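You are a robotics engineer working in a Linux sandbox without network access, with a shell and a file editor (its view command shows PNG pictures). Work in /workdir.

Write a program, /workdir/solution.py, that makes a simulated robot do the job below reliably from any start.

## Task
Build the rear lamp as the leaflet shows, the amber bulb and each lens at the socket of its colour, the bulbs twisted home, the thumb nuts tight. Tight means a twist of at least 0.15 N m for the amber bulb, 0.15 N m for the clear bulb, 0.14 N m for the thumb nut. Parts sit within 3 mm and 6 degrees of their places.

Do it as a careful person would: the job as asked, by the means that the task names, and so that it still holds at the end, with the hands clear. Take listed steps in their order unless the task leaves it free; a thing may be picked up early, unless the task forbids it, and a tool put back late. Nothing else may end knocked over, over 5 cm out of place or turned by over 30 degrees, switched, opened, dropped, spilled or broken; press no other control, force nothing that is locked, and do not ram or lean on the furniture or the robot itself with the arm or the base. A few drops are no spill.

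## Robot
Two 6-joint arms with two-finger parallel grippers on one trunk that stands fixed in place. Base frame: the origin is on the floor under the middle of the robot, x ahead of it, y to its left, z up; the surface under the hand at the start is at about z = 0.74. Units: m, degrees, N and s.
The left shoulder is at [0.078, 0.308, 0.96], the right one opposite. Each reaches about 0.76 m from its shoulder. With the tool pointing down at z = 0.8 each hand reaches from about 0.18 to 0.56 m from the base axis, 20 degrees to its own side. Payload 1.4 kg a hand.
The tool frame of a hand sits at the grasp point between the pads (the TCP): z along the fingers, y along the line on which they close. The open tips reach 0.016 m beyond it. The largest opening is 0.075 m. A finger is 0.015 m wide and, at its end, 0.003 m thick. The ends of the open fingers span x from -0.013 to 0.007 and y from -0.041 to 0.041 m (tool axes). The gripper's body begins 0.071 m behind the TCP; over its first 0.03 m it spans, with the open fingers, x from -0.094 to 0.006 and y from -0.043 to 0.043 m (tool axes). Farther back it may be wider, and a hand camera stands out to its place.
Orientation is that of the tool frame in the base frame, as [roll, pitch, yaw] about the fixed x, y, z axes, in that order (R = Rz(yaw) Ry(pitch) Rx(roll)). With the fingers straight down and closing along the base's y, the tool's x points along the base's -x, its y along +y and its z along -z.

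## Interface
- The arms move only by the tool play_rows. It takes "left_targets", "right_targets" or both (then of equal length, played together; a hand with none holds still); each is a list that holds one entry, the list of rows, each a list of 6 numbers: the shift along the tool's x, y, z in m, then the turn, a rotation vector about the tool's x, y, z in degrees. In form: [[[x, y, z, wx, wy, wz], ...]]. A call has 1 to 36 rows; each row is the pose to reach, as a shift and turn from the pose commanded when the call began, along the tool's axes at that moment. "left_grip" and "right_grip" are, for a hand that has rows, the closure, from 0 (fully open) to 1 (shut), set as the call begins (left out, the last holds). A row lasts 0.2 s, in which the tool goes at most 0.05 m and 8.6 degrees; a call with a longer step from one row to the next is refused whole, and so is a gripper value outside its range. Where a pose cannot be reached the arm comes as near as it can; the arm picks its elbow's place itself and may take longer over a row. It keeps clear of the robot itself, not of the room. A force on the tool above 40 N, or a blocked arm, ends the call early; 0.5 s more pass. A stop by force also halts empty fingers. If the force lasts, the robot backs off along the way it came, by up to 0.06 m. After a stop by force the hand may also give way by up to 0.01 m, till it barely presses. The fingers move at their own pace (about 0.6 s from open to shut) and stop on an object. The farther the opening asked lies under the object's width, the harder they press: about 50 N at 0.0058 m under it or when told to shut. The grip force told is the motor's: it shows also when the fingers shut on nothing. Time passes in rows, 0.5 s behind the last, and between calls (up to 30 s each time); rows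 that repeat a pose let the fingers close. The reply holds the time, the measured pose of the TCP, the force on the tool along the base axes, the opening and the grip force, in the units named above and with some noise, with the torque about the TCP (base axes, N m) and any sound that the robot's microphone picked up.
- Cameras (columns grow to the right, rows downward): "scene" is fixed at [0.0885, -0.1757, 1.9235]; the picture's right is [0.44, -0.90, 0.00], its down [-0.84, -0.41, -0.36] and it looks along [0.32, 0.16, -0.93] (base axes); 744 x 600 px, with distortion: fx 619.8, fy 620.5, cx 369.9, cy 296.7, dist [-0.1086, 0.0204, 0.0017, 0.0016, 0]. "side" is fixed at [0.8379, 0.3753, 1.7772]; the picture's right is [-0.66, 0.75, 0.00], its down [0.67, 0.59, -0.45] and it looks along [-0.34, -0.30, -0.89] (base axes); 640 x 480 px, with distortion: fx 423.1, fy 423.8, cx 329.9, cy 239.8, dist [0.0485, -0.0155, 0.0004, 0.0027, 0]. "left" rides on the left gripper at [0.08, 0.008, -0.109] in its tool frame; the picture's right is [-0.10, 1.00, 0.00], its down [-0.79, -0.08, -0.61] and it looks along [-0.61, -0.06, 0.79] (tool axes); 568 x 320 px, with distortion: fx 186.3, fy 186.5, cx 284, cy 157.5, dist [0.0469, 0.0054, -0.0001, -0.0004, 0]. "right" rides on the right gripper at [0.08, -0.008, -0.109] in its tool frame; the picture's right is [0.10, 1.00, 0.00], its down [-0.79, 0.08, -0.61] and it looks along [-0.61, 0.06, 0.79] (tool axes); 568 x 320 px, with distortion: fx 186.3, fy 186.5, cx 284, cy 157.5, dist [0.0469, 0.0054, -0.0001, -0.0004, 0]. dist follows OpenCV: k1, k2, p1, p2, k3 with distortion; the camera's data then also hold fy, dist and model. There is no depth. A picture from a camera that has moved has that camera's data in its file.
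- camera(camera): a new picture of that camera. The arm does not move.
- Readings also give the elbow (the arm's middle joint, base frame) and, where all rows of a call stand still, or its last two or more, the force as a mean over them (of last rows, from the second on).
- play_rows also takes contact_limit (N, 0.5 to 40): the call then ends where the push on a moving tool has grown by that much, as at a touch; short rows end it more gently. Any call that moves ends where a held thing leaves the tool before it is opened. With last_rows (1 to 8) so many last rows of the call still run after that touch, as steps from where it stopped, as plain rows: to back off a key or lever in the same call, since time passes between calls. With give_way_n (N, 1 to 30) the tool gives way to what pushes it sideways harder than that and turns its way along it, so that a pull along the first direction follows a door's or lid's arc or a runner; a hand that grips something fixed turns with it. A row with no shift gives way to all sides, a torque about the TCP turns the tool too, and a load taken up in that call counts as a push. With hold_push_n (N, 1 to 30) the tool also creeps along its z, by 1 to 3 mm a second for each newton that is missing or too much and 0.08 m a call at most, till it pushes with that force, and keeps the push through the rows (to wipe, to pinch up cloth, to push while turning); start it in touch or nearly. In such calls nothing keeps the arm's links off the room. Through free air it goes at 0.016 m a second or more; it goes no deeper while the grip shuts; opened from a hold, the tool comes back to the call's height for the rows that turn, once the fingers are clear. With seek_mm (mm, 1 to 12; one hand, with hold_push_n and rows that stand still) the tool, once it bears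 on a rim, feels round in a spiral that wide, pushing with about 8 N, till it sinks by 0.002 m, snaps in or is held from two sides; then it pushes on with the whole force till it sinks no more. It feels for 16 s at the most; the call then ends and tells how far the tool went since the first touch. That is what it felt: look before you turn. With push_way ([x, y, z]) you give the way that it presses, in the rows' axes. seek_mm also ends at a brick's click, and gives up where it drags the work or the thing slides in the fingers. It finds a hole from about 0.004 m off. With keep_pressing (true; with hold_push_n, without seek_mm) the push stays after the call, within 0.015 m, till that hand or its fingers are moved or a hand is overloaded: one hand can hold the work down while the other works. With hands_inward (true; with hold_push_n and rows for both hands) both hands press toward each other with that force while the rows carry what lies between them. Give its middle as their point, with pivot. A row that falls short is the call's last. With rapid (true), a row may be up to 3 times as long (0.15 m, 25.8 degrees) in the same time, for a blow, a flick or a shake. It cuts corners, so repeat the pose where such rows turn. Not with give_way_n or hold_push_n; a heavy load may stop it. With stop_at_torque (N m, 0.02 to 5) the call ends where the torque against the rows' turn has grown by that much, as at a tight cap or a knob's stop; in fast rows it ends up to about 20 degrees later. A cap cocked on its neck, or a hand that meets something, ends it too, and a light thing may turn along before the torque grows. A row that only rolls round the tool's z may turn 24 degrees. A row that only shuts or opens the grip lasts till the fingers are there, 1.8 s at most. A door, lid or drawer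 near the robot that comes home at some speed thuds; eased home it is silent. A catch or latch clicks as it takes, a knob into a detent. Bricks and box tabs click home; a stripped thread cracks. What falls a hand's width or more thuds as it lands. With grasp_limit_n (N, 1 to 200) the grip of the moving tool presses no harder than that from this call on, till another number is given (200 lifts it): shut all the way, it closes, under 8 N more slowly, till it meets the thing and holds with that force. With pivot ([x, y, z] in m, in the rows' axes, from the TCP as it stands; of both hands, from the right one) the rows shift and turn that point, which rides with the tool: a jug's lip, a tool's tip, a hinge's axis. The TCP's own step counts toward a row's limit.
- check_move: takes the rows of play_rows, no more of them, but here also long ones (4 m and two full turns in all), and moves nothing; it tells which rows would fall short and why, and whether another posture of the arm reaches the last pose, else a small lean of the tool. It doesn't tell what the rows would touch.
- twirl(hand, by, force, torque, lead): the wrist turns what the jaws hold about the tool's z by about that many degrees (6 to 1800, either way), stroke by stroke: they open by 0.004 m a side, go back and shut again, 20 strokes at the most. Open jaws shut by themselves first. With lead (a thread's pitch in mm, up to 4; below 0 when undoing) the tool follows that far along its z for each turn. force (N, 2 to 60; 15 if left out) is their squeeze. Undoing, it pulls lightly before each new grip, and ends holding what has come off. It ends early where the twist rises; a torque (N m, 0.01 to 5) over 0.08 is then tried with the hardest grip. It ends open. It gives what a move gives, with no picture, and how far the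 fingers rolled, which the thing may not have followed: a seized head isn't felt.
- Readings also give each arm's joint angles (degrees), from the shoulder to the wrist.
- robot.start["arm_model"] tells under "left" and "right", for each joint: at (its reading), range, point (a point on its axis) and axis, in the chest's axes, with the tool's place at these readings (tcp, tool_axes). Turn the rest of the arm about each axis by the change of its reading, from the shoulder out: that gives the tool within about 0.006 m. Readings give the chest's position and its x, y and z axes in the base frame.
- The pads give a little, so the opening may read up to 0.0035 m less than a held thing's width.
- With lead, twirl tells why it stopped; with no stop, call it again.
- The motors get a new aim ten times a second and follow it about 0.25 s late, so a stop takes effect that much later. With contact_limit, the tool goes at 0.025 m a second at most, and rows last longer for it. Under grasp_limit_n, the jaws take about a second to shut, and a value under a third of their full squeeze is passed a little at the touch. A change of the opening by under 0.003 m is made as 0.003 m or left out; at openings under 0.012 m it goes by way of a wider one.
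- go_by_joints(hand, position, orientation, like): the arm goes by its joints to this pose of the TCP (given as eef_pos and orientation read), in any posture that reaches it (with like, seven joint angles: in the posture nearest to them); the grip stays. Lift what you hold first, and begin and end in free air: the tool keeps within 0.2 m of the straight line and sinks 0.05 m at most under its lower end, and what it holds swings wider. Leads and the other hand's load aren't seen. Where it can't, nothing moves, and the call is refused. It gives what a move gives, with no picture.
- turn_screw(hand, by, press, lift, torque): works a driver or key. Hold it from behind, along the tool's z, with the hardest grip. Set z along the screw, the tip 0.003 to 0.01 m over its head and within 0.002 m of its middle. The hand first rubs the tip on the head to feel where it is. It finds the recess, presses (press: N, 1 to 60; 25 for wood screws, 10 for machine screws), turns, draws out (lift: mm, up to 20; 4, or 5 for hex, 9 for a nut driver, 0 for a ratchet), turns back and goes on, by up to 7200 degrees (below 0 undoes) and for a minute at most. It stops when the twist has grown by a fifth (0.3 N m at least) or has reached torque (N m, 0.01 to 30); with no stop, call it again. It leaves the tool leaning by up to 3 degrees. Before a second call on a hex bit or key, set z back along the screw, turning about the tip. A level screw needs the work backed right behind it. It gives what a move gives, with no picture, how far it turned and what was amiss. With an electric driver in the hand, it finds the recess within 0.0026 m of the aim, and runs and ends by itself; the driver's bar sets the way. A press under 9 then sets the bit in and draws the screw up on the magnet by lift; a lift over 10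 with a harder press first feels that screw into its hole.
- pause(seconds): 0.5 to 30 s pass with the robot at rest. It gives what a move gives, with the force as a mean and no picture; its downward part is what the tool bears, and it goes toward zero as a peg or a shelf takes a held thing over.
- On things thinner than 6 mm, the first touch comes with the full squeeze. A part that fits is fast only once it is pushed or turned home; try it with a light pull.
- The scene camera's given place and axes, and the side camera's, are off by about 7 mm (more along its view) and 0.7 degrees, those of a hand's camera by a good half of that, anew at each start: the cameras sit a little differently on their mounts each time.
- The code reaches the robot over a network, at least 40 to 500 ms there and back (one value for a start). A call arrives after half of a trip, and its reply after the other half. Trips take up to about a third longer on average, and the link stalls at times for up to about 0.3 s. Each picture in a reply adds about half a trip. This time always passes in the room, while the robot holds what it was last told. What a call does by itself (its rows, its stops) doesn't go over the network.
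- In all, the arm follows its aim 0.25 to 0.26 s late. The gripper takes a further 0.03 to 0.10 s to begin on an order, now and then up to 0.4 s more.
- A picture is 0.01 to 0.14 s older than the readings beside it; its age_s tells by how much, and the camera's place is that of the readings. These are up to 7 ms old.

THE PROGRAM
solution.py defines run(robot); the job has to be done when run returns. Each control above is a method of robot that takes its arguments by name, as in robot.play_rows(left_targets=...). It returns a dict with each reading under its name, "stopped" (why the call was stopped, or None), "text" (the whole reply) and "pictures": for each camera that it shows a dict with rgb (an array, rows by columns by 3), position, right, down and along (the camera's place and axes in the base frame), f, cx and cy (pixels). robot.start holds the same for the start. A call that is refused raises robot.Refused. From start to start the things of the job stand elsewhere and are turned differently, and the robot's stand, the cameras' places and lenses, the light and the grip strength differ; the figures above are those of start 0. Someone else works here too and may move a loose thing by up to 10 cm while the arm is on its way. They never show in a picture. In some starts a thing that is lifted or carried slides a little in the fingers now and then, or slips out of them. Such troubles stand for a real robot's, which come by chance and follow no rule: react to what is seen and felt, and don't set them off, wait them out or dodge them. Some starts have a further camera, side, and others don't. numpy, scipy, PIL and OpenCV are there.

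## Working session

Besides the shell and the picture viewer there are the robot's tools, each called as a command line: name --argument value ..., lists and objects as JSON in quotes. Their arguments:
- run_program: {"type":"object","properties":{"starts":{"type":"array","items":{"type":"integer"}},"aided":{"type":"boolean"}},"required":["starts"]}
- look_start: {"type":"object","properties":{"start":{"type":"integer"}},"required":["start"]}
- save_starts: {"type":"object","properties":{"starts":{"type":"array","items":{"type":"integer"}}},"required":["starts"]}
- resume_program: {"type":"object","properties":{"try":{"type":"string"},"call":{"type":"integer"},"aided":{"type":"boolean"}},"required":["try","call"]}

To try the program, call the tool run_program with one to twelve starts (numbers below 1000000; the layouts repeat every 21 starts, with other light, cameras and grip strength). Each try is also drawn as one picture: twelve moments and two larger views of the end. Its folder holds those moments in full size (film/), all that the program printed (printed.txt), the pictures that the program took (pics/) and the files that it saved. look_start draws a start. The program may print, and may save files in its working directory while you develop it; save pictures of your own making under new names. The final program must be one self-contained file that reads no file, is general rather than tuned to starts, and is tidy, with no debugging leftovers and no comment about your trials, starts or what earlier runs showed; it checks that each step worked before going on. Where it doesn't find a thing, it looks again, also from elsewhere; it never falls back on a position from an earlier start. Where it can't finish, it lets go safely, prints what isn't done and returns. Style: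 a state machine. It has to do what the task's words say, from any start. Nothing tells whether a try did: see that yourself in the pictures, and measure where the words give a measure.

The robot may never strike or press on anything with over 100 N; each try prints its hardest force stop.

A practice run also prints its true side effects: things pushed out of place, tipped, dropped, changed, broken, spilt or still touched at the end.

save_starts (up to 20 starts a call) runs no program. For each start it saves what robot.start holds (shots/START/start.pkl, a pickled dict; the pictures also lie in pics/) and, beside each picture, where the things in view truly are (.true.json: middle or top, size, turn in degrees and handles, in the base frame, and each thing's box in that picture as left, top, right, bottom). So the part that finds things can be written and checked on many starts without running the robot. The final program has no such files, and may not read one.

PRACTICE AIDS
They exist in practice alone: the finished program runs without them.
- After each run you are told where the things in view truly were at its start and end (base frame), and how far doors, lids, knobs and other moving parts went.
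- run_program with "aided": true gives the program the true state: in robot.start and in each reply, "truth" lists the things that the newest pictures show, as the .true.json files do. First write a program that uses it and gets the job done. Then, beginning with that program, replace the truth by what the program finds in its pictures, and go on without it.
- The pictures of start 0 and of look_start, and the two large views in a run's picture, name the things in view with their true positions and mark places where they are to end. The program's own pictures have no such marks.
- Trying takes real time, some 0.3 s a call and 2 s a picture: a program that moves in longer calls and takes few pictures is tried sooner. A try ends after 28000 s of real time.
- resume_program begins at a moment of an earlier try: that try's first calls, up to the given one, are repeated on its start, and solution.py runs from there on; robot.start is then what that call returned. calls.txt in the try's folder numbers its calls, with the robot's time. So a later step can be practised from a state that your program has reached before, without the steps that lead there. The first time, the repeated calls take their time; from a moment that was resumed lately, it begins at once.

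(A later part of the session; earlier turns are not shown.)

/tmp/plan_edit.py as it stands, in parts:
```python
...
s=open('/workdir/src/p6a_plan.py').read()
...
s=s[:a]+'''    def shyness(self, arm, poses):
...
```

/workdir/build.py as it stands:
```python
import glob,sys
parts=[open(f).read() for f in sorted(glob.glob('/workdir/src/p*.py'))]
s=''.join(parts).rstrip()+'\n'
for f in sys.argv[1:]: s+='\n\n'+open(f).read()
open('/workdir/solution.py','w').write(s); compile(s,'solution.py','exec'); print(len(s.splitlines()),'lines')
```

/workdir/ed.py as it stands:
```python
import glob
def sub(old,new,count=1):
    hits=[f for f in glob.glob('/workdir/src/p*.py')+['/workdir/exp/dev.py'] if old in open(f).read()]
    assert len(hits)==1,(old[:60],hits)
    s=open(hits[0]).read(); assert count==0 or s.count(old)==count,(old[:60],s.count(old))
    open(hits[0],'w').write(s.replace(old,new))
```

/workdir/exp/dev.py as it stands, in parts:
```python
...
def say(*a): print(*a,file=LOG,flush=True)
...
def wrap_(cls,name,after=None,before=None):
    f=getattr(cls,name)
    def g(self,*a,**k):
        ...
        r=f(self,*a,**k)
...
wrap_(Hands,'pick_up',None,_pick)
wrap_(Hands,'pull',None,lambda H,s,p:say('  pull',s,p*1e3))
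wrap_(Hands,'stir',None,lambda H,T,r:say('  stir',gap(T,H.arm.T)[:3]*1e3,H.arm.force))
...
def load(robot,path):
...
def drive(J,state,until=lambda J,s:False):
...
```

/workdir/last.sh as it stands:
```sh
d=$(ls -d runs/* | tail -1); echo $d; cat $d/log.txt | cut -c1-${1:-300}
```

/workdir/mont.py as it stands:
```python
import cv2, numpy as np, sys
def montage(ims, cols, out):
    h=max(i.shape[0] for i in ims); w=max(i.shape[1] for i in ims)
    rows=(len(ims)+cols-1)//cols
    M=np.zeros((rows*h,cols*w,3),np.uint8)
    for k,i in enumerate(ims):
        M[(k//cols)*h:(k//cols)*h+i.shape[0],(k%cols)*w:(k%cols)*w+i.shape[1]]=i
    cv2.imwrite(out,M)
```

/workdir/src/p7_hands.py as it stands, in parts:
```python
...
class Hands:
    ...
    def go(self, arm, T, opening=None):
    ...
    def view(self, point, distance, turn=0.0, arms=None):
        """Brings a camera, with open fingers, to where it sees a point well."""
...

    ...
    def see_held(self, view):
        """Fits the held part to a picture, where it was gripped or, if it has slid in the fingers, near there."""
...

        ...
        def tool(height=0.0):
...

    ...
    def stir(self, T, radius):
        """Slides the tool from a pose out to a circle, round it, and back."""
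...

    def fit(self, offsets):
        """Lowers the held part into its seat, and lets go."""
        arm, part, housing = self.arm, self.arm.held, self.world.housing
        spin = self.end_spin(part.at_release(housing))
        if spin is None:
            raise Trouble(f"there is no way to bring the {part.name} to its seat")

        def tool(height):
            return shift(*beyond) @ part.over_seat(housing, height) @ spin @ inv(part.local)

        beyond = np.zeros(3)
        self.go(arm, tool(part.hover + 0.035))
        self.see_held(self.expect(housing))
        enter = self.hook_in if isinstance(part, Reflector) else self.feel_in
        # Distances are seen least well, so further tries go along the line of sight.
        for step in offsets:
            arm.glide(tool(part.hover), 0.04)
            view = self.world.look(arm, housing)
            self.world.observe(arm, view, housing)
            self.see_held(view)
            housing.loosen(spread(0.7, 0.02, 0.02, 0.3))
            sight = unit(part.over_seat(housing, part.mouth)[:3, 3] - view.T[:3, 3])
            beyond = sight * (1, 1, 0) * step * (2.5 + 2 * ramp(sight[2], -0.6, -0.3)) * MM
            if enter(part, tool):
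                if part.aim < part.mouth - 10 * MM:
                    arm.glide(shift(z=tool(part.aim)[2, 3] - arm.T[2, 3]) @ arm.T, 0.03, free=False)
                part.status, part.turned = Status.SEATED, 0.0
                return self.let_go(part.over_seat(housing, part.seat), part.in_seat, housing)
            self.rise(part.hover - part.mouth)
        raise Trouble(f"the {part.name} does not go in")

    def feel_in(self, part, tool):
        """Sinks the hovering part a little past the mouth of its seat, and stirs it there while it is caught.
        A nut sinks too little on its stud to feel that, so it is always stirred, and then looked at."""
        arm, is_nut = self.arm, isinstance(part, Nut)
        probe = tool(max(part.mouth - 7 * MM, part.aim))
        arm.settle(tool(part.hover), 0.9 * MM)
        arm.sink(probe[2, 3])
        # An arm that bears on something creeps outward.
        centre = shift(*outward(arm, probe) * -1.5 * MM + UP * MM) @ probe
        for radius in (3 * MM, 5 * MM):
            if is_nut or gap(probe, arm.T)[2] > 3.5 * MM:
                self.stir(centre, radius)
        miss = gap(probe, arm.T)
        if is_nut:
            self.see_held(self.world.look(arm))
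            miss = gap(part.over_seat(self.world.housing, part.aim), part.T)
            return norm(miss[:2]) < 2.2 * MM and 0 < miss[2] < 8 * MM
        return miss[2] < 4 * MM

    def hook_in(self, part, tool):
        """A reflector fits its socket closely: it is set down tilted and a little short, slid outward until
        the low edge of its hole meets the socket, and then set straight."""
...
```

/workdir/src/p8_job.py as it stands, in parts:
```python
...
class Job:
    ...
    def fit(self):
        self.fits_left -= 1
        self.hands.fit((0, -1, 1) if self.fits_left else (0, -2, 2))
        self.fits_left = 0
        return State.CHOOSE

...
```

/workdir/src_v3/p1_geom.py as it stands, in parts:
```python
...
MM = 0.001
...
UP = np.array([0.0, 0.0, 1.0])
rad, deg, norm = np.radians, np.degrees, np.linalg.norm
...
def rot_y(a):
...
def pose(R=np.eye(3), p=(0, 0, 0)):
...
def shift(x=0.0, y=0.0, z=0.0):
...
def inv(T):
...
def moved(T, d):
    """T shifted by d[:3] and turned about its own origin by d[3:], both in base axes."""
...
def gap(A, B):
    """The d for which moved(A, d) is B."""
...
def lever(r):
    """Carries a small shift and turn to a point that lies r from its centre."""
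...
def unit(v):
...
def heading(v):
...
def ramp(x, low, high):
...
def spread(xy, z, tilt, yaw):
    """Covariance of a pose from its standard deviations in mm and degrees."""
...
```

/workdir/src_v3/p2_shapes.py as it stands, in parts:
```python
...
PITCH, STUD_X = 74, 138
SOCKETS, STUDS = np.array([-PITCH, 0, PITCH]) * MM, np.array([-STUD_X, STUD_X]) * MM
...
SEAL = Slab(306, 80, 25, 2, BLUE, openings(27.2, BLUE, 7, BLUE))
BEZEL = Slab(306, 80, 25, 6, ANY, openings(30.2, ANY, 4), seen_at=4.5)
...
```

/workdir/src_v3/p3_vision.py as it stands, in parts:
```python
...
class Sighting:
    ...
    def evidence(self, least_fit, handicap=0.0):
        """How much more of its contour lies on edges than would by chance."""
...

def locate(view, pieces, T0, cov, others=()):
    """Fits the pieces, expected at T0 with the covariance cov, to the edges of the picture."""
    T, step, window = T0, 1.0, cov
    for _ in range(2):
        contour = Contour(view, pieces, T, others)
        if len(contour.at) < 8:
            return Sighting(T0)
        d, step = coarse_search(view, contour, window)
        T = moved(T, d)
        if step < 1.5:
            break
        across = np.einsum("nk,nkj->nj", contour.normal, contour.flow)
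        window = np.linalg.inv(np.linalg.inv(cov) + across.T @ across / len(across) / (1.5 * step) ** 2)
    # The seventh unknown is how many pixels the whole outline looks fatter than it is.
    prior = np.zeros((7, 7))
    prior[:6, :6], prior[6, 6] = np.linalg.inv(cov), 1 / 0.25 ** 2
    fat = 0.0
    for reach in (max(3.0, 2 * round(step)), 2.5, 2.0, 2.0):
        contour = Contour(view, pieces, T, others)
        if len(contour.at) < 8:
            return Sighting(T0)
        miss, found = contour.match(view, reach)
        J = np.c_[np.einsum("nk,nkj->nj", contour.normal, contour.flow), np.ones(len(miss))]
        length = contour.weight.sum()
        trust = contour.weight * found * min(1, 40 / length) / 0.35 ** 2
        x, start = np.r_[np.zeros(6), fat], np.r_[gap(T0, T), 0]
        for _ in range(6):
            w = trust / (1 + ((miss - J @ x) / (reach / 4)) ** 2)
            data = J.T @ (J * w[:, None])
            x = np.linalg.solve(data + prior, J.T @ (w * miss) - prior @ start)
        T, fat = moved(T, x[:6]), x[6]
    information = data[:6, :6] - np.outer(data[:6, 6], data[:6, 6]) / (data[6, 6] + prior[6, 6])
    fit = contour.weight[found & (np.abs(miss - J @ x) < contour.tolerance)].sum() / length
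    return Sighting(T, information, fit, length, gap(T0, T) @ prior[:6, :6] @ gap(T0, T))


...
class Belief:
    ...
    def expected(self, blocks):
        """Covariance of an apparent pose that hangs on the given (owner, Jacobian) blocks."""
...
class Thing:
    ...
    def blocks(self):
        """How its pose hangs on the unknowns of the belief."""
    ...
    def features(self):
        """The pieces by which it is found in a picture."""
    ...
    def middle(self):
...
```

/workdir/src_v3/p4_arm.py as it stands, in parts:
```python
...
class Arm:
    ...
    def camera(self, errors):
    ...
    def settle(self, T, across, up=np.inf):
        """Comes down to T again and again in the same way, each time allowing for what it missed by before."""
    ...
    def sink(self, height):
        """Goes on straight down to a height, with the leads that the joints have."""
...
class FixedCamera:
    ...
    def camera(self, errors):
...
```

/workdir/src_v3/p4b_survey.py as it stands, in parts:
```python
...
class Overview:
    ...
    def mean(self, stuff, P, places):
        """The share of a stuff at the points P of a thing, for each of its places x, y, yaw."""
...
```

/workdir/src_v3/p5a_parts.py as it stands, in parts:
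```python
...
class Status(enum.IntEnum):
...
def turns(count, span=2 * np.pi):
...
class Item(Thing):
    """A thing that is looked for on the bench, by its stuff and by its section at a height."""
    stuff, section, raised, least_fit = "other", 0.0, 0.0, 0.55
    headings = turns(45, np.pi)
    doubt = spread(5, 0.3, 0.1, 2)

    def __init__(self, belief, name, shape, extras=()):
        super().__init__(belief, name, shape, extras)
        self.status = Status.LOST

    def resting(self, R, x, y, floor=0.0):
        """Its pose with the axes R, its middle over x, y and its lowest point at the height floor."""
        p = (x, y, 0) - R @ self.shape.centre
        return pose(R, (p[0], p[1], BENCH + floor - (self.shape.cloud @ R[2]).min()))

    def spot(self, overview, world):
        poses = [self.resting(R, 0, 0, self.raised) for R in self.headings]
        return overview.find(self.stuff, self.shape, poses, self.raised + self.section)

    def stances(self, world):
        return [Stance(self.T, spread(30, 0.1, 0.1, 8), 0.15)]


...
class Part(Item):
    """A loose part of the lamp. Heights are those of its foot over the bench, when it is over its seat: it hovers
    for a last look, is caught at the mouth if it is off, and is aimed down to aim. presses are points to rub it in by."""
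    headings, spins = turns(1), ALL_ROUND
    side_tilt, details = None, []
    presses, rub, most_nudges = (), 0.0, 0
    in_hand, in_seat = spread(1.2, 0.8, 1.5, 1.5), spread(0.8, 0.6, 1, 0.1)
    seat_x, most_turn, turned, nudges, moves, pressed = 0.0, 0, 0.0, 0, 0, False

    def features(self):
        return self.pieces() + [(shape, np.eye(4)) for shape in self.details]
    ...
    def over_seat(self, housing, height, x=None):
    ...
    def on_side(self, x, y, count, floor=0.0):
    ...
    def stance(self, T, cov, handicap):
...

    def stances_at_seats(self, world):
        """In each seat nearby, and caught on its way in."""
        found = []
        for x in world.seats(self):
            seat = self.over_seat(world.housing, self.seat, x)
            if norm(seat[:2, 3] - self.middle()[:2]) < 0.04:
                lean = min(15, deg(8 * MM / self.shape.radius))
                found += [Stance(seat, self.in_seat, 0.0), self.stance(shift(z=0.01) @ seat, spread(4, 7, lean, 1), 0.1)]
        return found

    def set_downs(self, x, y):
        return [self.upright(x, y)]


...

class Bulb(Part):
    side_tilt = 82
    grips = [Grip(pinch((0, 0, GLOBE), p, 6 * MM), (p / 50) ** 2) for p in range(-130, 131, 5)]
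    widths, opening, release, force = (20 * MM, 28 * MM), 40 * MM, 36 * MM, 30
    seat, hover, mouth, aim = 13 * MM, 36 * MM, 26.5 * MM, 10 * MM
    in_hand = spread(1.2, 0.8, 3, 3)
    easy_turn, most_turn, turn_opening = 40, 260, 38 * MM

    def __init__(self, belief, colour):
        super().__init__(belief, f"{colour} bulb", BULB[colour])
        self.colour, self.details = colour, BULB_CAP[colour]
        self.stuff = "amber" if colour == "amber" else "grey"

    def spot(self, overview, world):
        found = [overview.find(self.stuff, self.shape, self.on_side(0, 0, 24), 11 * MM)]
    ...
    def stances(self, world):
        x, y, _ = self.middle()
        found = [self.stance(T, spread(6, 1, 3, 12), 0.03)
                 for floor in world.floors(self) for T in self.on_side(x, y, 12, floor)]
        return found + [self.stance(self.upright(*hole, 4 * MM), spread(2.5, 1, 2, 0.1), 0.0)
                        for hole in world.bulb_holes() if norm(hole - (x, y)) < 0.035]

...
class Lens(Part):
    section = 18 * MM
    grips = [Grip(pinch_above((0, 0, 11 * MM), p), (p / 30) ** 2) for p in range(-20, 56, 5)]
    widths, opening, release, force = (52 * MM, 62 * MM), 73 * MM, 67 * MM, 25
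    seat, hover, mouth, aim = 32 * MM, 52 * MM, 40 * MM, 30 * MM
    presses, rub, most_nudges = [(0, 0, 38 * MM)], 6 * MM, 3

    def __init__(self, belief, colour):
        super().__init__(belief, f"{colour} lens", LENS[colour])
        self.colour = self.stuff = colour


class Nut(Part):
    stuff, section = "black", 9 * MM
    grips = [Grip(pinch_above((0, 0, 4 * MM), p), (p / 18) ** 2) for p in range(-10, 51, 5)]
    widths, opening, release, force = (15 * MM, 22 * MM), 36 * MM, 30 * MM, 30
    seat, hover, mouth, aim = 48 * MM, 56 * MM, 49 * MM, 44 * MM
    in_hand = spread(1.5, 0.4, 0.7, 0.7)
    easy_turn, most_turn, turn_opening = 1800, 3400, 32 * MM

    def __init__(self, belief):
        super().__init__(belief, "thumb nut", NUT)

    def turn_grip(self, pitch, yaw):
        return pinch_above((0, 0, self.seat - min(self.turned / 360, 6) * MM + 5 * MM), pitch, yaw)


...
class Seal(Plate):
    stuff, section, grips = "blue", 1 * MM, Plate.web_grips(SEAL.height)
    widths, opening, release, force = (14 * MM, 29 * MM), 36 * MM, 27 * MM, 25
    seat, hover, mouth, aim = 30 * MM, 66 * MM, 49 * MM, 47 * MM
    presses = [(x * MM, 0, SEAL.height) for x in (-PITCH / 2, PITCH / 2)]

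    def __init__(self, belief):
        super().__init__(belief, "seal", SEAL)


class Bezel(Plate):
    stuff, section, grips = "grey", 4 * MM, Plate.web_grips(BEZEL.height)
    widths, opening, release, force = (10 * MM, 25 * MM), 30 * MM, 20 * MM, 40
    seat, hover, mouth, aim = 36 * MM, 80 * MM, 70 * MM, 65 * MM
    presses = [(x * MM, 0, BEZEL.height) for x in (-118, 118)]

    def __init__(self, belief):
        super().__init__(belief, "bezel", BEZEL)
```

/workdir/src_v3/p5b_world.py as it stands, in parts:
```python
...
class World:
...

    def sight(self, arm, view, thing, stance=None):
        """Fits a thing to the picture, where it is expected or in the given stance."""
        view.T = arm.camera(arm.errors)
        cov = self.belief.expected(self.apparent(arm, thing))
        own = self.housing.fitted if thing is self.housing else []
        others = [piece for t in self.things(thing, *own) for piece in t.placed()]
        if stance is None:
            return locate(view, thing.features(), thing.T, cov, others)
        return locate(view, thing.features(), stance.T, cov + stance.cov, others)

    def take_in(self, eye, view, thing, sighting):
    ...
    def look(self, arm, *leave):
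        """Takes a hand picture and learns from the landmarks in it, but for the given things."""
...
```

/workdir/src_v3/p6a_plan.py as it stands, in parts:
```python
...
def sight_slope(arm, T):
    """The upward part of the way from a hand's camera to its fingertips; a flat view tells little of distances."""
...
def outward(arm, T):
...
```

```bash
cd /workdir && cat > e_1.py <<'EOF'
from ed import sub
sub('''def locate(view, pieces, T0, cov, others=()):''','''def locate(view, pieces, T0, cov, others=(), size_doubt=1e-4):''')
sub('''    # The seventh unknown is how many pixels the whole outline looks fatter than it is.
    prior = np.zeros((7, 7))
    prior[:6, :6], prior[6, 6] = np.linalg.inv(cov), 1 / 0.25 ** 2
    fat = 0.0
''','''    # Two more unknowns: by how many pixels the whole outline looks fatter than it is, and by what share larger.
    prior = np.diag(np.r_[np.zeros(6), 1 / 0.25 ** 2, 1 / size_doubt ** 2])
    prior[:6, :6] = np.linalg.inv(cov)
    looks = np.zeros(2)
''')
sub('''        J = np.c_[np.einsum("nk,nkj->nj", contour.normal, contour.flow), np.ones(len(miss))]
''','''        J = np.einsum("nk,nkj->nj", contour.normal, contour.flow)
        J = np.c_[J, np.ones(len(J)), (J[:, :3] * (contour.points - contour.points.mean(0))).sum(1)]
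''')
sub('''np.r_[np.zeros(6), fat], np.r_[gap(T0, T), 0]''','''np.r_[np.zeros(6), looks], np.r_[gap(T0, T), 0, 0]''')
sub('''        T, fat = moved(T, x[:6]), x[6]
    information = data[:6, :6] - np.outer(data[:6, 6], data[:6, 6]) / (data[6, 6] + prior[6, 6])
''','''        T, looks = moved(T, x[:6]), x[6:]
    information = data[:6, :6] - data[:6, 6:] @ np.linalg.solve((data + prior)[6:, 6:], data[6:, :6])
''')
sub('''        if stance is None:
            return locate(view, thing.features(), thing.T, cov, others)
        return locate(view, thing.features(), stance.T, cov + stance.cov, others)
''','''        T, cov = (thing.T, cov) if stance is None else (stance.T, cov + stance.cov)
        return locate(view, thing.features(), T, cov, others, thing.size_doubt)
''')
sub('''    stuff, section, raised, least_fit = "other", 0.0, 0.0, 0.55
''','''    stuff, section, raised, least_fit, size_doubt = "other", 0.0, 0.0, 0.55, 1e-4
''')
sub('''class Bulb(Part):
    side_tilt = 82
''','''class Bulb(Part):
    side_tilt, size_doubt = 82, 0.05
''')
sub('''    in_hand = spread(1.2, 0.8, 3, 3)
''','''    in_hand, probes = spread(1.2, 0.8, 1.2, 4), (19.5 * MM, 14.5 * MM)
''')
sub('''        found = [self.stance(T, spread(6, 1, 3, 12), 0.03)
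''','''        found = [self.stance(T, spread(6, 0.4, 0.7, 12), 0.03)
''')
sub('''    def set_downs(self, x, y):
        return self.on_side(x, y, 8)
''','''    def stances_at_seats(self, world):
        """Also fallen over in a reflector."""
        fallen = pose(rot_y(rad(44)), (12 * MM, 0, 43 * MM)) @ pose(p=-self.shape.centre)
        sockets = [world.housing.T @ shift(x) for x in SOCKETS]
        return super().stances_at_seats(world) + [
            self.stance(T @ pose(R) @ fallen, spread(2, 1.5, 4, 12), 0.0)
            for T in sockets if norm(T[:2, 3] - self.middle()[:2]) < 0.04 for R in turns(12)]

    def set_downs(self, x, y):
        return self.on_side(x, y, 8)
''')
sub('''    stuff, section = "black", 9 * MM
''','''    stuff, section, size_doubt = "black", 9 * MM, 0.03
''')
sub('''    in_hand = spread(1.5, 0.4, 0.7, 0.7)
''','''    in_hand, probes = spread(1.5, 0.4, 0.7, 0.7), (44 * MM,)
''')
sub('''    presses, rub, most_nudges = [(0, 0, 38 * MM)], 6 * MM, 3
''','''    presses, rub, most_nudges, probes = [(0, 0, 38 * MM)], 6 * MM, 3, (33 * MM,)
''')
sub('''    presses = [(x * MM, 0, SEAL.height) for x in (-PITCH / 2, PITCH / 2)]
''','''    presses, probes = [(x * MM, 0, SEAL.height) for x in (-PITCH / 2, PITCH / 2)], (47 * MM,)
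''')
sub('''    presses = [(x * MM, 0, BEZEL.height) for x in (-118, 118)]
''','''    presses, probes = [(x * MM, 0, BEZEL.height) for x in (-118, 118)], (65 * MM,)
''')
sub('''    for a last look, is caught at the mouth if it is off, and is aimed down to aim. presses are points to rub it in by."""''',
'''    for a last look, is caught at the mouth if it is off, which is felt for at the probes, and is aimed down to aim.
    presses are points to rub it in by."""''')
sub('''        probe = tool(max(part.mouth - 7 * MM, part.aim))
        arm.settle(tool(part.hover), 0.9 * MM)
        arm.sink(probe[2, 3])
        # An arm that bears on something creeps outward.
        centre = shift(*outward(arm, probe) * -1.5 * MM + UP * MM) @ probe
        for radius in (3 * MM, 5 * MM):
            if is_nut or gap(probe, arm.T)[2] > 3.5 * MM:
                self.stir(centre, radius)
        miss = gap(probe, arm.T)
        if is_nut:
            self.see_held(self.world.look(arm))
            miss = gap(part.over_seat(self.world.housing, part.aim), part.T)
            return norm(miss[:2]) < 2.2 * MM and 0 < miss[2] < 8 * MM
        return miss[2] < 4 * MM
''','''        arm.settle(tool(part.hover), 0.9 * MM)
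        for probe in map(tool, part.probes):
            arm.sink(probe[2, 3])
            # An arm that bears on something creeps outward.
            centre = shift(*outward(arm, probe) * -1.5 * MM + UP * MM) @ probe
            for radius in (3 * MM, 5 * MM):
                if is_nut or gap(probe, arm.T)[2] > 3.5 * MM:
                    self.stir(centre, radius)
            if is_nut:
                self.see_held(self.world.look(arm))
                miss = gap(part.over_seat(self.world.housing, part.aim), part.T)
                return norm(miss[:2]) < 2.2 * MM and 0 < miss[2] < 8 * MM
            if gap(probe, arm.T)[2] > 4 * MM:
                return False
        return True
''')
sub('''        # Distances are seen least well, so further tries go along the line of sight.
        for step in offsets:
''','''        for step in offsets:
''')
sub('''            sight = unit(part.over_seat(housing, part.mouth)[:3, 3] - view.T[:3, 3])
            beyond = sight * (1, 1, 0) * step * (2.5 + 2 * ramp(sight[2], -0.6, -0.3)) * MM
''','''            beyond = np.r_[self.world.unsure_ways(part, housing) @ step, 0]
            beyond *= (2.5 + 2 * ramp(sight_slope(arm, arm.T), -0.6, -0.3)) * MM
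''')
sub('''        """Lowers the held part into its seat, and lets go."""''','''        """Lowers the held part into its seat, and lets go. The offsets to try are steps along and across the way
        in which its place is least sure."""''')
sub('''        self.hands.fit((0, -1, 1) if self.fits_left else (0, -2, 2))
''','''        self.hands.fit([(0, 0), (-1, 0), (1, 0)] if self.fits_left else [(0, 0), (0, 1), (0, -1), (-2, 0), (2, 0)])
''')
sub('''    def sight(self, arm, view, thing, stance=None):
''','''    def unsure_ways(self, part, other):
        """The level ways, as columns, in which a part's place by another thing is least and most sure."""
        carry = lever(part.T[:3, 3] - other.T[:3, 3])
        cov = self.belief.expected(part.blocks() + [(owner, -carry @ block) for owner, block in other.blocks()])
        ways = np.linalg.eigh(cov[:2, :2])[1][:, ::-1]
        return ways * np.sign(ways.sum(0))

    def sight(self, arm, view, thing, stance=None):
''')
sub('''wrap_(Hands,'pull',None''','''def _uw(r,W,p,o):
    a=p.parent; s=unit((p.T[:3,3]-a.camera(a.errors)[:3,3])); carry=lever(p.T[:3,3]-o.T[:3,3]); cov=W.belief.expected(p.blocks()+[(w,-carry@b) for w,b in o.blocks()])
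    say('  unsure',np.sqrt(np.diag(r.T@cov[:2,:2]@r))*1e3,'z %.1f'%(np.sqrt(cov[2,2])*1e3),'major',round(deg(heading(r[:,0]))),'sight',round(deg(heading(s))),round(s[2],2),'tool y',round(deg(heading(a.T[:3,1]))))
wrap_(World,'unsure_ways',_uw)
wrap_(Hands,'pull',None''')
EOF
python3 e_1.py && cat exp/y.py; ls runs | tail -8; grep -n "FETCH\|FIT\|TURN" runs/053_start9/log.txt | head -20; grep -n "FETCH\|FIT\|TURN" runs/053_start8/log.txt | head -20
```

```text
def tru(robot,*names):
    t=RB[0].camera(camera='scene')['truth']; H=[u for u in t if u['name']=='lamp housing']
    return ' '.join(f"{u['name']} {np.array(u['centre'])*1e3} y{u['yaw']} t{u['tilt']}" for u in t if u['name'] in names+('lamp housing',))
def star(J,part,point,depth,amp):
    H=J.hands; w=J.world
    poses = np.array([pinch_above(apply(part.T, point), pitch, yaw) for pitch in (0, 15, 30) for yaw in rad(np.arange(0, 360, 15))])
    planner = Planner(w, part, lenient=True)
    cost, i, arm = min([(*planner.cheapest(arm, shift(z=2 * MM) @ poses, 0), arm) for arm in w.arms], key=lambda way: way[0] + (way[2] is not H.arm))
    H.go(arm, shift(z=0.035) @ poses[i], 0); w.look(arm)
    arm.glide(shift(z=-1*MM) @ poses[i], 0.03, free=False)
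    h=gap(poses[i], arm.T)[2]; base=shift(z=h-depth)@poses[i]; R=w.housing.T[:3,:3]
    say('touch',h*1e3,arm.force,tru(None,TN[part.name]))
    for d in((0,1),(0,-1),(0,1),(0,0),(1,0),(-1,0),(1,0),(0,0)):
        arm.glide(shift(*R@np.r_[d,0]*amp)@base,0.03,free=False)
        say(d,R.T@gap(poses[i],arm.T)[:3]*1e3,arm.force,tru(None,TN[part.name]))
    H.rise()
def run(robot):
    J,state=load(robot,'/workdir/runs/050_start2/ck_572.pkl'); w=J.world
    star(J,w.bezel,w.bezel.presses[1],6*MM,9*MM)
    star(J,w.bezel,w.bezel.presses[0],6*MM,9*MM)
051_start6
052_start2
053_start10
053_start11
053_start5
053_start7
053_start8
053_start9
71:FETCH reflector @134 t300
78:FIT reflector @145 t323
92:FETCH reflector @167 t364
99:FIT reflector @177 t383
108:FETCH reflector @192 t414
115:FETCH reflector @203 t434
122:FETCH reflector @212 t455
129:FETCH reflector @223 t477
137:FETCH reflector @234 t501
144:FETCH reflector @245 t524
151:FETCH reflector @256 t545
159:FETCH reflector @265 t566
166:FETCH reflector @276 t588
173:FETCH reflector @287 t610
183:FETCH reflector @305 t644
190:FIT reflector @320 t680
199:FETCH amber bulb @334 t703
206:FIT amber bulb @348 t732
211:TURN amber bulb @357 t751
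223:FETCH amber bulb @372 t778
52:FETCH reflector @81 t154
59:FIT reflector @91 t172
72:FETCH reflector @116 t214
79:FIT reflector @126 t235
92:FETCH reflector @153 t280
102:FETCH reflector @169 t311
109:FIT reflector @181 t331
118:FETCH amber bulb @198 t362
125:FIT clear bulb @210 t394
130:TURN clear bulb @220 t415
136:FETCH amber bulb @239 t441
146:FETCH amber bulb @257 t482
153:FIT amber bulb @273 t516
158:TURN amber bulb @287 t550
170:FETCH amber bulb @306 t594
173:FETCH amber bulb @315 t620
176:FETCH amber bulb @321 t645
179:FETCH amber bulb @324 t650
182:FETCH amber bulb @327 t656
185:FETCH amber bulb @335 t677
```

```bash
cd /workdir && sed -n 104,135p runs/053_start9/log.txt | cut -c1-220; sed -n 173,192p runs/053_start9/log.txt | cut -c1-220; sed -n 134,170p runs/053_start8/log.txt | cut -c1-220
```

```text
CHECK reflector @189 t411
  seated 0.87 d0.8 [-0.   0.4 -0.5] t0
  astray 0.89 d1.3 [-0.5  0.3 -0.9] t1
  L192 housing 0.87/387e[2,1,0] | refl 0.87~0.89/194e[2,1,0]
FETCH reflector @192 t414
  pick reflector [728.  127.3 756. ] left cost 8.0 lean 55 pitch 55 -> [574. -72. 740.]
  L197 refl? 0.44>0.45/308e[3,-2,0]
  ** fetch: the reflector is not where it was
RECOVER reflector @197 t422
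INSPECT reflector @199 t428
  L203 refl 0.65~0.65/203e[4,-2,0]
FETCH reflector @203 t434
  pick reflector [729.4 126.7 756.1] left cost 9.8 lean 55 pitch 55 -> [574. -72. 740.]
  L208 refl? 0.38>0.46/301e[4,-2,0]
  ** fetch: the reflector is not where it was
RECOVER reflector @208 t445
INSPECT reflector @210 t452
  L212 seal 0.96/357e[3,-1,0] | refl 0.49>0.51/213e[2,-1,0]
FETCH reflector @212 t455
  pick reflector [726.9 128.5 755.9] left cost 10.4 lean 55 pitch 55 -> [574. -72. 740.]
  L217 refl? 0.43~0.39/302e[2,-1,0]
  ** fetch: the reflector is not where it was
RECOVER reflector @217 t466
INSPECT reflector @219 t474
  L223 seal 0.96/374e[3,-1,0] | refl 0.48>0.52/211e[1,0,0]
FETCH reflector @223 t477
  pick reflector [725.9 128.9 755.8] left cost 10.5 lean 50 pitch 50 -> [564.  68. 740.]
  L226 refl 0.50~0.51/290e[1,1,0]
  L228 refl? 0.42>0.44/268e[1,1,0]
  ** fetch: the reflector is not where it was
RECOVER reflector @228 t490
INSPECT reflector @230 t496
FETCH reflector @287 t610
  pick reflector [727.3 128.4 756. ] left cost 17.9 lean 55 pitch 55 -> [574. -72. 740.]
  L292 refl 0.51~0.51/308e[2,0,0]
  L294 refl 0.46>0.49/240e[2,0,0]
  settled [-0.9  0.1 -0.7] 0
  shut 51.1 49.5 z36
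  L299 refl? 0.30>0.57/160e[1,0,2]t1/0
  L301 housing? 0.37/177e[1,1,0] | refl 0.51~0.44/168e[1,6,2]t1/0
  release reflector off [ 0.   0.  -0.1] tilt 0.2 F [-8.6  3.8  2.3]
  L305 red lens 0.91/65e[1,1,0] | nut? 0.74/11e[2,1,0] | refl 0.50~0.50/297e[2,2,0]
FETCH reflector @305 t644
  pick reflector [577.7 -76.8 756.5] right cost 2.5 lean 25 pitch 25 -> [445.3 -55.7 750.9]
  L313 bezel 0.93/108e[-9,3,0] | red lens 0.72/89e[1,1,0] | refl 0.71~0.73/247e[2,1,0]
  L315 red lens? 0.60/90e[1,1,0] | refl 0.58~0.60/257e[2,2,0]
  settled [-0.5 -0.   0.2] 0
  shut 52.2 49.8 z39
  L320 refl 0.55~0.55/197e[1,4,2]t1/3
FIT reflector @320 t680
  L322 nut 1.00/25e[2,2,0] | housing 0.87/488e[1,1,0] | refl 0.54~0.54/196e[1,1,1]t1/0
  L324 nut 0.94/63e[2,2,0] | housing 0.84/484e[2,1,0] | refl 0.52~0.48/196e[1,1,0]t2/0
  shut 23.9 54.3 z59
  torque 7 10 7 7 7 16 5 21 23 35 w 23.9 turned 122
FETCH amber bulb @239 t441
  pick amber bulb [328.1 153.2 750.1] left cost 4.4 lean 12 pitch 75 -> [391.4 177.4 747.7]
  L244 housing? 0.11/144e[4,-3,0] | seal 0.99/258e[1,1,0] | amber bulb 0.97/55e[3,-1,-2]t82/88
  L246 housing? 0.18/165e[4,-3,0] | seal 0.99/227e[1,1,0] | amber bulb 0.95/63e[3,-1,-2]t82/88
  settled [ 1.7 -0.7  0.7] 0
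  shut 23.9 26.4 z20
  L251 amber bulb 0.90/44e[3,-1,-3]t83/88
  L253 housing? 0.15/486e[4,-3,0] | amber bulb 0.88/45e[2,-2,-3]t77/81
  release amber bulb off [ 1.9  0.  -0.3] tilt 0.5 F [0.6 0.8 2.4]
  L257 housing? 0.19/460e[4,-4,0] | amber bulb 0.85>0.93/58e[3,-1,-1]t81/89
FETCH amber bulb @257 t482
  pick amber bulb [374.2 167.7 750.3] right cost 4.2 lean 44 pitch 45 -> [378.  -60.3 756.5]
  L265 housing? 0.17/187e[4,-4,0] | amber bulb 0.80/80e[3,-1,-1]t81/88
  L267 housing? 0.28/160e[4,-4,0] | amber bulb 0.82/78e[3,0,-1]t81/89
  settled [ 1.  -1.4 -0.9] 0
  shut 24.2 25.7 z17
  L273 amber bulb 0.73/45e[5,0,2]t82/91
FIT amber bulb @273 t516
  L276 nut 1.00/30e[4,-1,0] | housing 0.15>0.78/415e[2,-2,0] | amber bulb 0.65/45e[3,0,-6]t11/1
  L278 nut 1.00/43e[4,-1,0] | housing 0.79/627e[3,-2,0] | amber bulb? 0.40>0.83/46e[4,-1,-6]t7/6
  settled [ 0.4  1.1 -2.7] 5
  release amber bulb off [-0.5  0.3  7.5] tilt 2.0 F [-3.1 -6.7  5.7]
TURN amber bulb @287 t550
  turn amber bulb right 0 153 -67
  L289 housing 0.76~0.76/578e[3,-2,0]
  L291 housing 0.73~0.73/627e[3,-2,0]
  shut 0.0 39.6 z64
  ** turn: the grip on the seated amber bulb is 0 mm wide
RECOVER amber bulb @294 t560
  torque 3 w 0.0 turned 0
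INSPECT housing @296 t564
  L301 housing 0.89~0.89/426e[5,2,0]
INSPECT amber bulb @301 t579
  L306 housing 0.83/340e[3,-1,0] | nut 1.00/42e[4,-1,0] | amber bulb 0.33>0.69/58e[10,-3,-3]t44/84
FETCH amber bulb @306 t594
```

```bash
cd /workdir && cat ml.py; python3 ml.py runs/053_start9 130,60,440,300 197 208 226 228 313 324
```

```text
import sys,glob,cv2,numpy as np
from mont import montage
d=sys.argv[1]
if not d.startswith('runs'): d=sorted(glob.glob('runs/%s*'%('' if d=='-' else d.zfill(3))))[-1]
a=sys.argv[2:]; crop=None
if a and ',' in a[0]: crop=list(map(int,a[0].split(','))); a=a[1:]
ims=[]
for n in a:
    im=cv2.imread(f'{d}/L_{n}.jpg')
    if crop: im=im[crop[1]:crop[3],crop[0]:crop[2]].copy()
    cv2.putText(im,n,(5,20),0,.7,(0,255,255),2); ims.append(im)
w=ims[0].shape[1]; cols=max(1,min(len(ims),1800//w)); 
while len(ims)%cols: ims.append(0*ims[0])
cv2.imwrite('v/m.jpg',np.vstack([np.hstack(ims[i:i+cols]) for i in range(0,len(ims),cols)]),[1,90])
```

```bash
cd /workdir && python3 ml.py runs/053_start9 340,160,860,560 197 208 226 228 313 324
```

```text
(no output)
```

View /workdir/v/m.jpg

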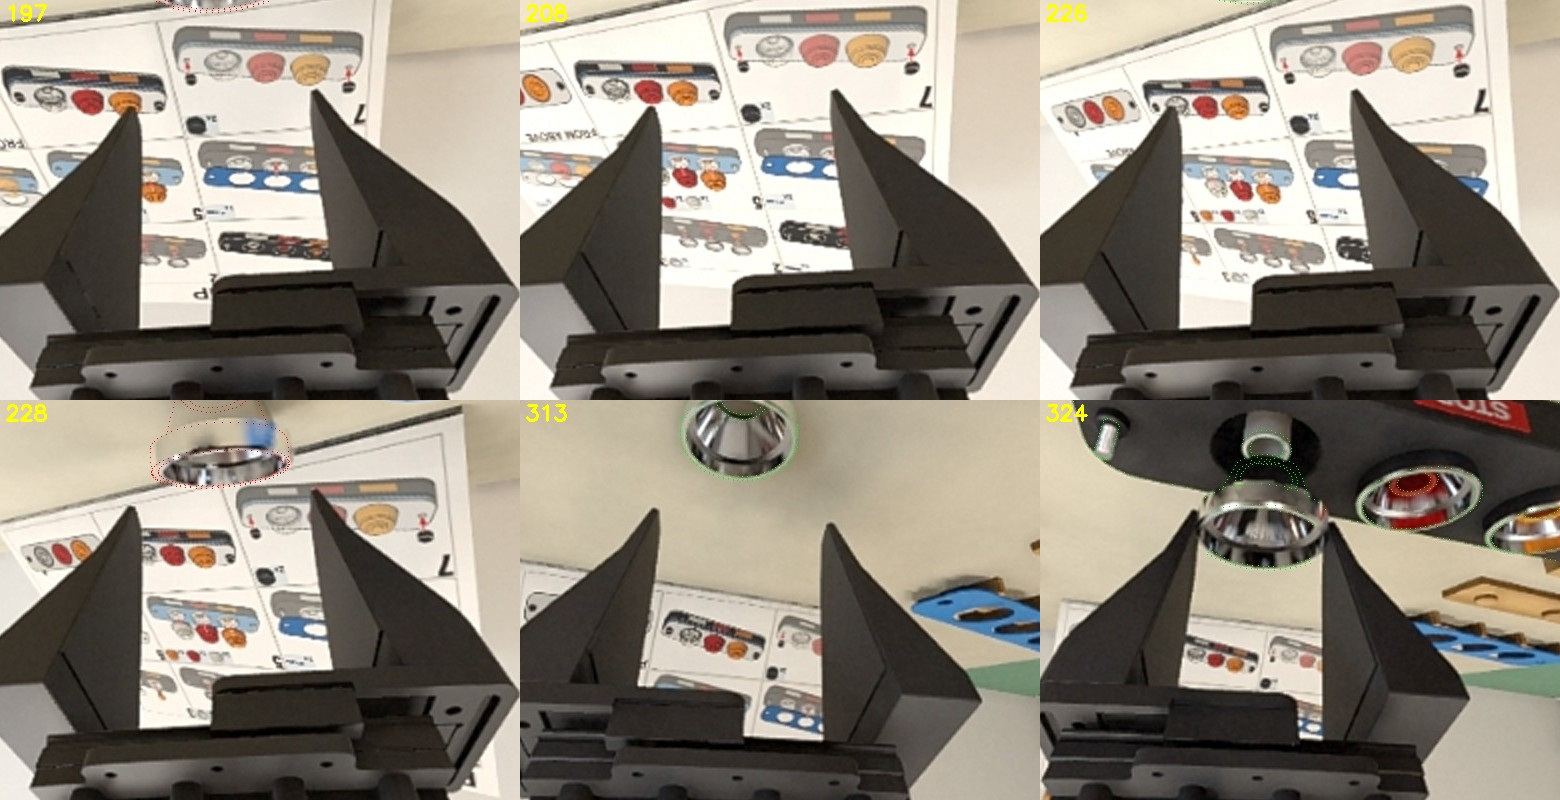

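```bash
cd /workdir && cat > e_1.py <<'EOF'
from ed import sub
sub('''        merit = best.evidence(thing.least_fit)
''','''        at_rest = thing in self.small_parts and thing.status == Status.KNOWN and thing.parent is None
        merit = best.evidence(thing.least_fit - 0.1 * at_rest)
''')
EOF
python3 e_1.py && cat > exp/y.py <<'EOF'
def run(robot):
    J,state=load(robot,'/workdir/runs/053_start9/ck_334.pkl')
    drive(J,state,lambda J,s:all(b.status==Status.DONE for b in J.world.bulbs) or J.setbacks>13)
EOF
python3 build.py exp/dev.py exp/y.py
```

```text
2676 lines
```

resume_program --try "runs/053_start9" --call 334 --aided true

```text
start 9: the program ran to its end; ended at 961 s after 132 calls; force stops 0; side effects: none; picture: runs/054_start9/film.png
truly, at the start (base frame, m): lamp housing middle [0.581, 0.001, 0.764], turned -93.0 degrees; reflector bowl middle [0.588, 0.503, 0.756], turned -58.0 degrees; amber lens middle [0.485, -0.482, 0.759], turned 52.0 degrees; reflector bowl middle [0.459, 0.037, 0.756], turned 105.0 degrees; red lens middle [0.579, -0.24, 0.759], turned -80.0 degrees; reflector bowl middle [0.725, 0.129, 0.756], turned 21.0 degrees; clear lens middle [0.545, -0.365, 0.759], turned -118.0 degrees; blue seal middle [0.71, 0.34, 0.758], turned -96.0 degrees; chrome bezel middle [0.73, -0.377, 0.76], turned -94.0 degrees; amber bulb middle [0.417, 0.343, 0.751], turned -117.0 degrees; clear bulb middle [0.459, 0.12, 0.751], turned -177.0 degrees; clear bulb middle [0.487, 0.445, 0.751], turned -49.0 degrees; thumb nut middle [0.438, -0.185, 0.747], turned 118.0 degrees; thumb nut middle [0.437, -0.255, 0.747], turned 46.0 degrees; bulb block middle [0.483, 0.276, 0.748], turned -90.0 degrees; reflector block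 middle [0.578, 0.306, 0.747], turned -90.0 degrees
truly, at the end (base frame, m): lamp housing middle [0.444, 0.018, 0.764], turned -89.0 degrees; reflector bowl middle [0.437, 0.017, 0.764], turned -117.0 degrees; amber lens middle [0.485, -0.482, 0.759], turned 52.0 degrees; reflector bowl middle [0.436, 0.092, 0.764], turned 78.0 degrees; red lens middle [0.579, -0.24, 0.759], turned -80.0 degrees; reflector bowl middle [0.438, -0.056, 0.764], turned -40.0 degrees; clear lens middle [0.545, -0.365, 0.759], turned -118.0 degrees; blue seal middle [0.71, 0.34, 0.758], turned -96.0 degrees; chrome bezel middle [0.73, -0.377, 0.76], turned -94.0 degrees; amber bulb middle [0.436, 0.092, 0.777], turned 127.0 degrees; clear bulb middle [0.437, 0.018, 0.777], turned 126.0 degrees; clear bulb middle [0.438, -0.056, 0.777], turned 96.0 degrees; thumb nut middle [0.438, -0.185, 0.747], turned 118.0 degrees; thumb nut middle [0.437, -0.255, 0.747], turned 46.0 degrees; bulb block middle [0.483, 0.276, 0.748], turned -90.0 degrees; reflector block middle [0.578, 0.306, 0.747], turned -90.0 degrees
setbacks 9
```

```bash
cd /workdir && sh last.sh 200
```

```text
runs/054_start9
FETCH amber bulb @334 t0
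  pick amber bulb [420.6 344.2 749.7] left cost 3.3 lean 45 pitch 35 -> [433.2  90.2 756.5]
  L341 seal 0.96/356e[3,1,0] | amber bulb 0.83/79e[4,1,-1]t82/82
  L343 seal 0.89/378e[3,1,0] | amber bulb 0.85/76e[4,1,-1]t82/82
  settled [-1.6 -0.5  0.1] 0
  shut 23.8 27.7 z19
  L348 amber bulb 0.77/44e[4,1,0]t82/81
FIT amber bulb @348 t730
  L351 housing 0.96/226e[2,1,0] | amber bulb 0.74/45e[3,1,-3]t2/1
  unsure [0.9 0.8] z 1.5 major 7 sight 106 -1.0 tool y -34
  L353 housing 0.91/284e[2,1,0] | amber bulb 0.76/43e[2,1,-3]t2/1
  settled [-0.7  0.3 -2.1] 1
  stir [ 2.  -2.1  3.6] [0.1 1.3 1.5]
  stir [0.2 0.8 4.2] [-1.5  3.1  2.1]
  release amber bulb off [-0.5  0.6  0.9] tilt 0.3 F [-1.2  3.1  1.8]
TURN amber bulb @361 t760
  turn amber bulb left 0 81 -139
  L364 housing 0.79~0.79/546e[1,1,0]
  L366 housing 0.70~0.71/564e[1,1,0]
  shut 23.8 49.9 z61
  torque 4 4 5 8 16 19 20 63 w 23.8 turned 94
FETCH clear bulb @378 t787
  pick clear bulb [489.3 446.1 751. ] left cost 4.0 lean 44 pitch 45 -> [446.2 -56.8 756.1]
  L383 seal 0.92/228e[3,1,0] | clear bulb 0.57>0.67/91e[1,1,0]t82/80
  L385 seal 0.91/195e[3,1,0] | clear bulb 0.69>0.71/93e[1,0,0]t82/82
  settled [-0.1 -0.6  0.3] 0
  shut 23.8 28.0 z21
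  L390 clear bulb 0.66/60e[2,1,1]t82/80
FIT clear bulb @390 t806
  L393 red lens 0.84/163e[1,1,0] | nut 1.00/31e[1,1,0] | housing 0.92/386e[2,1,0] | clear bulb 0.72/60e[1,1,0]t2/2
  unsure [0.9 0.8] z 1.4 major 20 sight 53 -0.98 tool y -65
  L395 red lens 0.80/153e[1,1,0] | nut 1.00/60e[1,3,0] | nut 1.00/42e[1,1,0] | housing 0.88/468e[2,1,0] | clear bulb 0.72/62e[2,0,1]t1/1
  settled [ 0.5  0.4 -1.7] 1
  stir [ 1.3 -1.   6.2] [-1.3  1.6  3.8]
  release clear bulb off [-0.6  0.3  2.1] tilt 0.9 F [-3.3  5.8  3.1]
TURN clear bulb @402 t836
  turn clear bulb right 0 142 -78
  L408 housing 0.84/345e[3,0,0]
  L410 housing 0.80~0.79/298e[2,1,0]
  shut 23.8 50.2 z60
  torque 5 4 4 6 17 16 22 48 w 23.8 turned 94
FETCH clear bulb @422 t875
  pick clear bulb [510.8 403.6 750.8] left cost 4.6 lean 42 pitch 45 -> [439.3  17.  756.4]
  L429 seal 0.99/386e[3,1,0] | clear bulb 0.66>0.73/98e[2,0,0]t82/82
  L431 seal 0.98/330e[3,1,0] | clear bulb 0.69>0.70/91e[2,2,0]t82/82
  settled [ 0.4 -1.5 -0. ] 2
  shut 23.8 28.7 z21
  L438 clear bulb 0.83/61e[2,2,0]t82/81
FIT clear bulb @438 t908
  L441 housing 0.88/353e[3,0,0] | clear bulb 0.72/61e[2,1,1]t1/0
  unsure [0.8 0.8] z 1.4 major 48 sight 47 -0.98 tool y -65
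  settled [-0.2  0.1 -3. ] 0
  L443 nut 1.00/60e[1,1,0] | housing 0.86/473e[3,1,0] | clear bulb 0.66/62e[3,1,1]t1/0
  release clear bulb off [0.8 0.8 1. ] tilt 0.5 F [-1.   2.3  4.5]
TURN clear bulb @448 t932
  turn clear bulb left 8 73 -137
  L451 housing 0.76~0.76/520e[2,1,0]
  L453 housing 0.76~0.77/543e[2,2,0]
  shut 23.8 49.9 z59
  torque 6 8 6 12 18 19 23 22 57 w 23.8 turned 98
END CHOOSE calls 466 t 961.2 real 113 cpu 14 setbacks 9
```

```bash
cd /workdir && sed -n 211,226p runs/053_start9/log.txt | cut -c1-200; cat > exp/y.py <<'EOF'
def run(robot):
    J,state=load(robot,'/workdir/runs/053_start9/ck_370.pkl'); J.setbacks=0
    drive(J,state,lambda J,s:J.world.bulbs[0].status==Status.DONE or J.setbacks>5)
EOF
python3 build.py exp/dev.py exp/y.py
```

```text
TURN amber bulb @357 t751
  turn amber bulb left 0 81 -139
  L360 housing 0.78~0.79/549e[1,1,0]
  L362 housing 0.70~0.71/568e[2,2,0]
  shut 0.0 39.0 z81
  ** turn: the grip on the seated amber bulb is 0 mm wide
RECOVER amber bulb @365 t766
  torque 9 w 0.0 turned 0
INSPECT housing @367 t770
  L370 housing 0.81~0.81/364e[2,0,0]
INSPECT amber bulb @370 t776
  L372 housing 0.83/444e[2,1,0] | amber bulb 0.41>0.66/55e[5,-6,-4]t44/82
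FETCH amber bulb @372 t778
  pick clear bulb [489.5 446.  751. ] left cost 4.0 lean 44 pitch 45 -> [447.1 -56.9 756.2]
  L375 seal 0.93/244e[3,1,0] | clear bulb 0.69~0.68/98e[3,1,0]t82/88
  L377 seal 0.90/214e[3,1,0] | clear bulb 0.67>0.76/91e[2,1,0]t82/82
2676 lines
```

resume_program --try "runs/053_start9" --call 370 --aided true

```text
start 9: the program ran to its end; ended at 862 s after 46 calls; force stops 0; side effects: none; picture: runs/055_start9/film.png
truly, at the start (base frame, m): lamp housing middle [0.581, 0.001, 0.764], turned -93.0 degrees; reflector bowl middle [0.588, 0.503, 0.756], turned -58.0 degrees; amber lens middle [0.485, -0.482, 0.759], turned 52.0 degrees; reflector bowl middle [0.459, 0.037, 0.756], turned 105.0 degrees; red lens middle [0.579, -0.24, 0.759], turned -80.0 degrees; reflector bowl middle [0.725, 0.129, 0.756], turned 21.0 degrees; clear lens middle [0.545, -0.365, 0.759], turned -118.0 degrees; blue seal middle [0.71, 0.34, 0.758], turned -96.0 degrees; chrome bezel middle [0.73, -0.377, 0.76], turned -94.0 degrees; amber bulb middle [0.417, 0.343, 0.751], turned -117.0 degrees; clear bulb middle [0.459, 0.12, 0.751], turned -177.0 degrees; clear bulb middle [0.487, 0.445, 0.751], turned -49.0 degrees; thumb nut middle [0.438, -0.185, 0.747], turned 118.0 degrees; thumb nut middle [0.437, -0.255, 0.747], turned 46.0 degrees; bulb block middle [0.483, 0.276, 0.748], turned -90.0 degrees; reflector block middle [0.578, 0.306, 0.747], turned -90.0 degrees
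truly, at the end (base frame, m): lamp housing middle [0.444, 0.017, 0.764], turned -85.0 degrees; reflector bowl middle [0.437, 0.016, 0.764], turned -112.0 degrees; amber lens middle [0.485, -0.482, 0.759], turned 52.0 degrees; reflector bowl middle [0.43, 0.09, 0.764], turned 87.0 degrees; red lens middle [0.579, -0.24, 0.759], turned -80.0 degrees; reflector bowl middle [0.445, -0.057, 0.764], turned -36.0 degrees; clear lens middle [0.545, -0.365, 0.759], turned -118.0 degrees; blue seal middle [0.71, 0.34, 0.758], turned -96.0 degrees; chrome bezel middle [0.73, -0.377, 0.76], turned -94.0 degrees; amber bulb middle [0.431, 0.09, 0.777], turned 22.0 degrees; clear bulb middle [0.507, 0.402, 0.751], turned 104.0 degrees; clear bulb middle [0.487, 0.445, 0.751], turned -49.0 degrees; thumb nut middle [0.438, -0.185, 0.747], turned 118.0 degrees; thumb nut middle [0.437, -0.255, 0.747], turned 46.0 degrees; bulb block middle [0.483, 0.276, 0.748], turned -90.0 degrees; reflector block middle [0.578, 0.306, 0.747], turned -90.0 degrees
setbacks 0
```

```bash
cd /workdir && sh last.sh 200
```

```text
runs/055_start9
INSPECT amber bulb @370 t0
  L372 housing 0.73/351e[2,1,0] | amber bulb 0.40>0.80/65e[3,1,-1]t44/47
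FETCH amber bulb @372 t779
  pick amber bulb [420.8  94.8 781.8] left cost 2.1 lean 37 pitch 10 -> [432.7  90.  756.6]
  L375 housing 0.80/379e[1,1,0] | amber bulb 0.72>0.77/70e[4,1,0]t44/42
  L377 housing 0.85/366e[2,1,0] | amber bulb 0.96/70e[4,1,-1]t44/42
  settled [-0.4 -0.5 -0.3] 0
  shut 24.1 28.5 z59
  L382 amber bulb 0.74/49e[4,1,0]t43/43
FIT amber bulb @382 t800
  L384 housing 0.82/279e[2,1,0] | amber bulb 0.73/49e[1,1,-2]
  unsure [1.  0.8] z 1.3 major 34 sight -131 -0.95 tool y -26
  L386 housing 0.82/299e[2,1,0] | amber bulb 0.72/49e[1,1,-2]t1/1
  settled [-0.7  0.7 -0.4] 5
  stir [ 1.5 -0.7  3.3] [0.4 0.1 2.7]
  release amber bulb off [-0.5  1.2 -0.9] tilt 0.4 F [-0.3  0.2  2.2]
TURN amber bulb @397 t834
  turn amber bulb left 0 81 -139
  L400 housing 0.81/549e[1,2,0]
  L402 housing 0.72~0.73/566e[1,1,0]
  shut 23.8 50.3 z62
  torque 1 8 5 12 13 17 21 17 18 44 w 23.8 turned 92
END CHOOSE calls 416 t 861.9 real 43 cpu 10 setbacks 0
```

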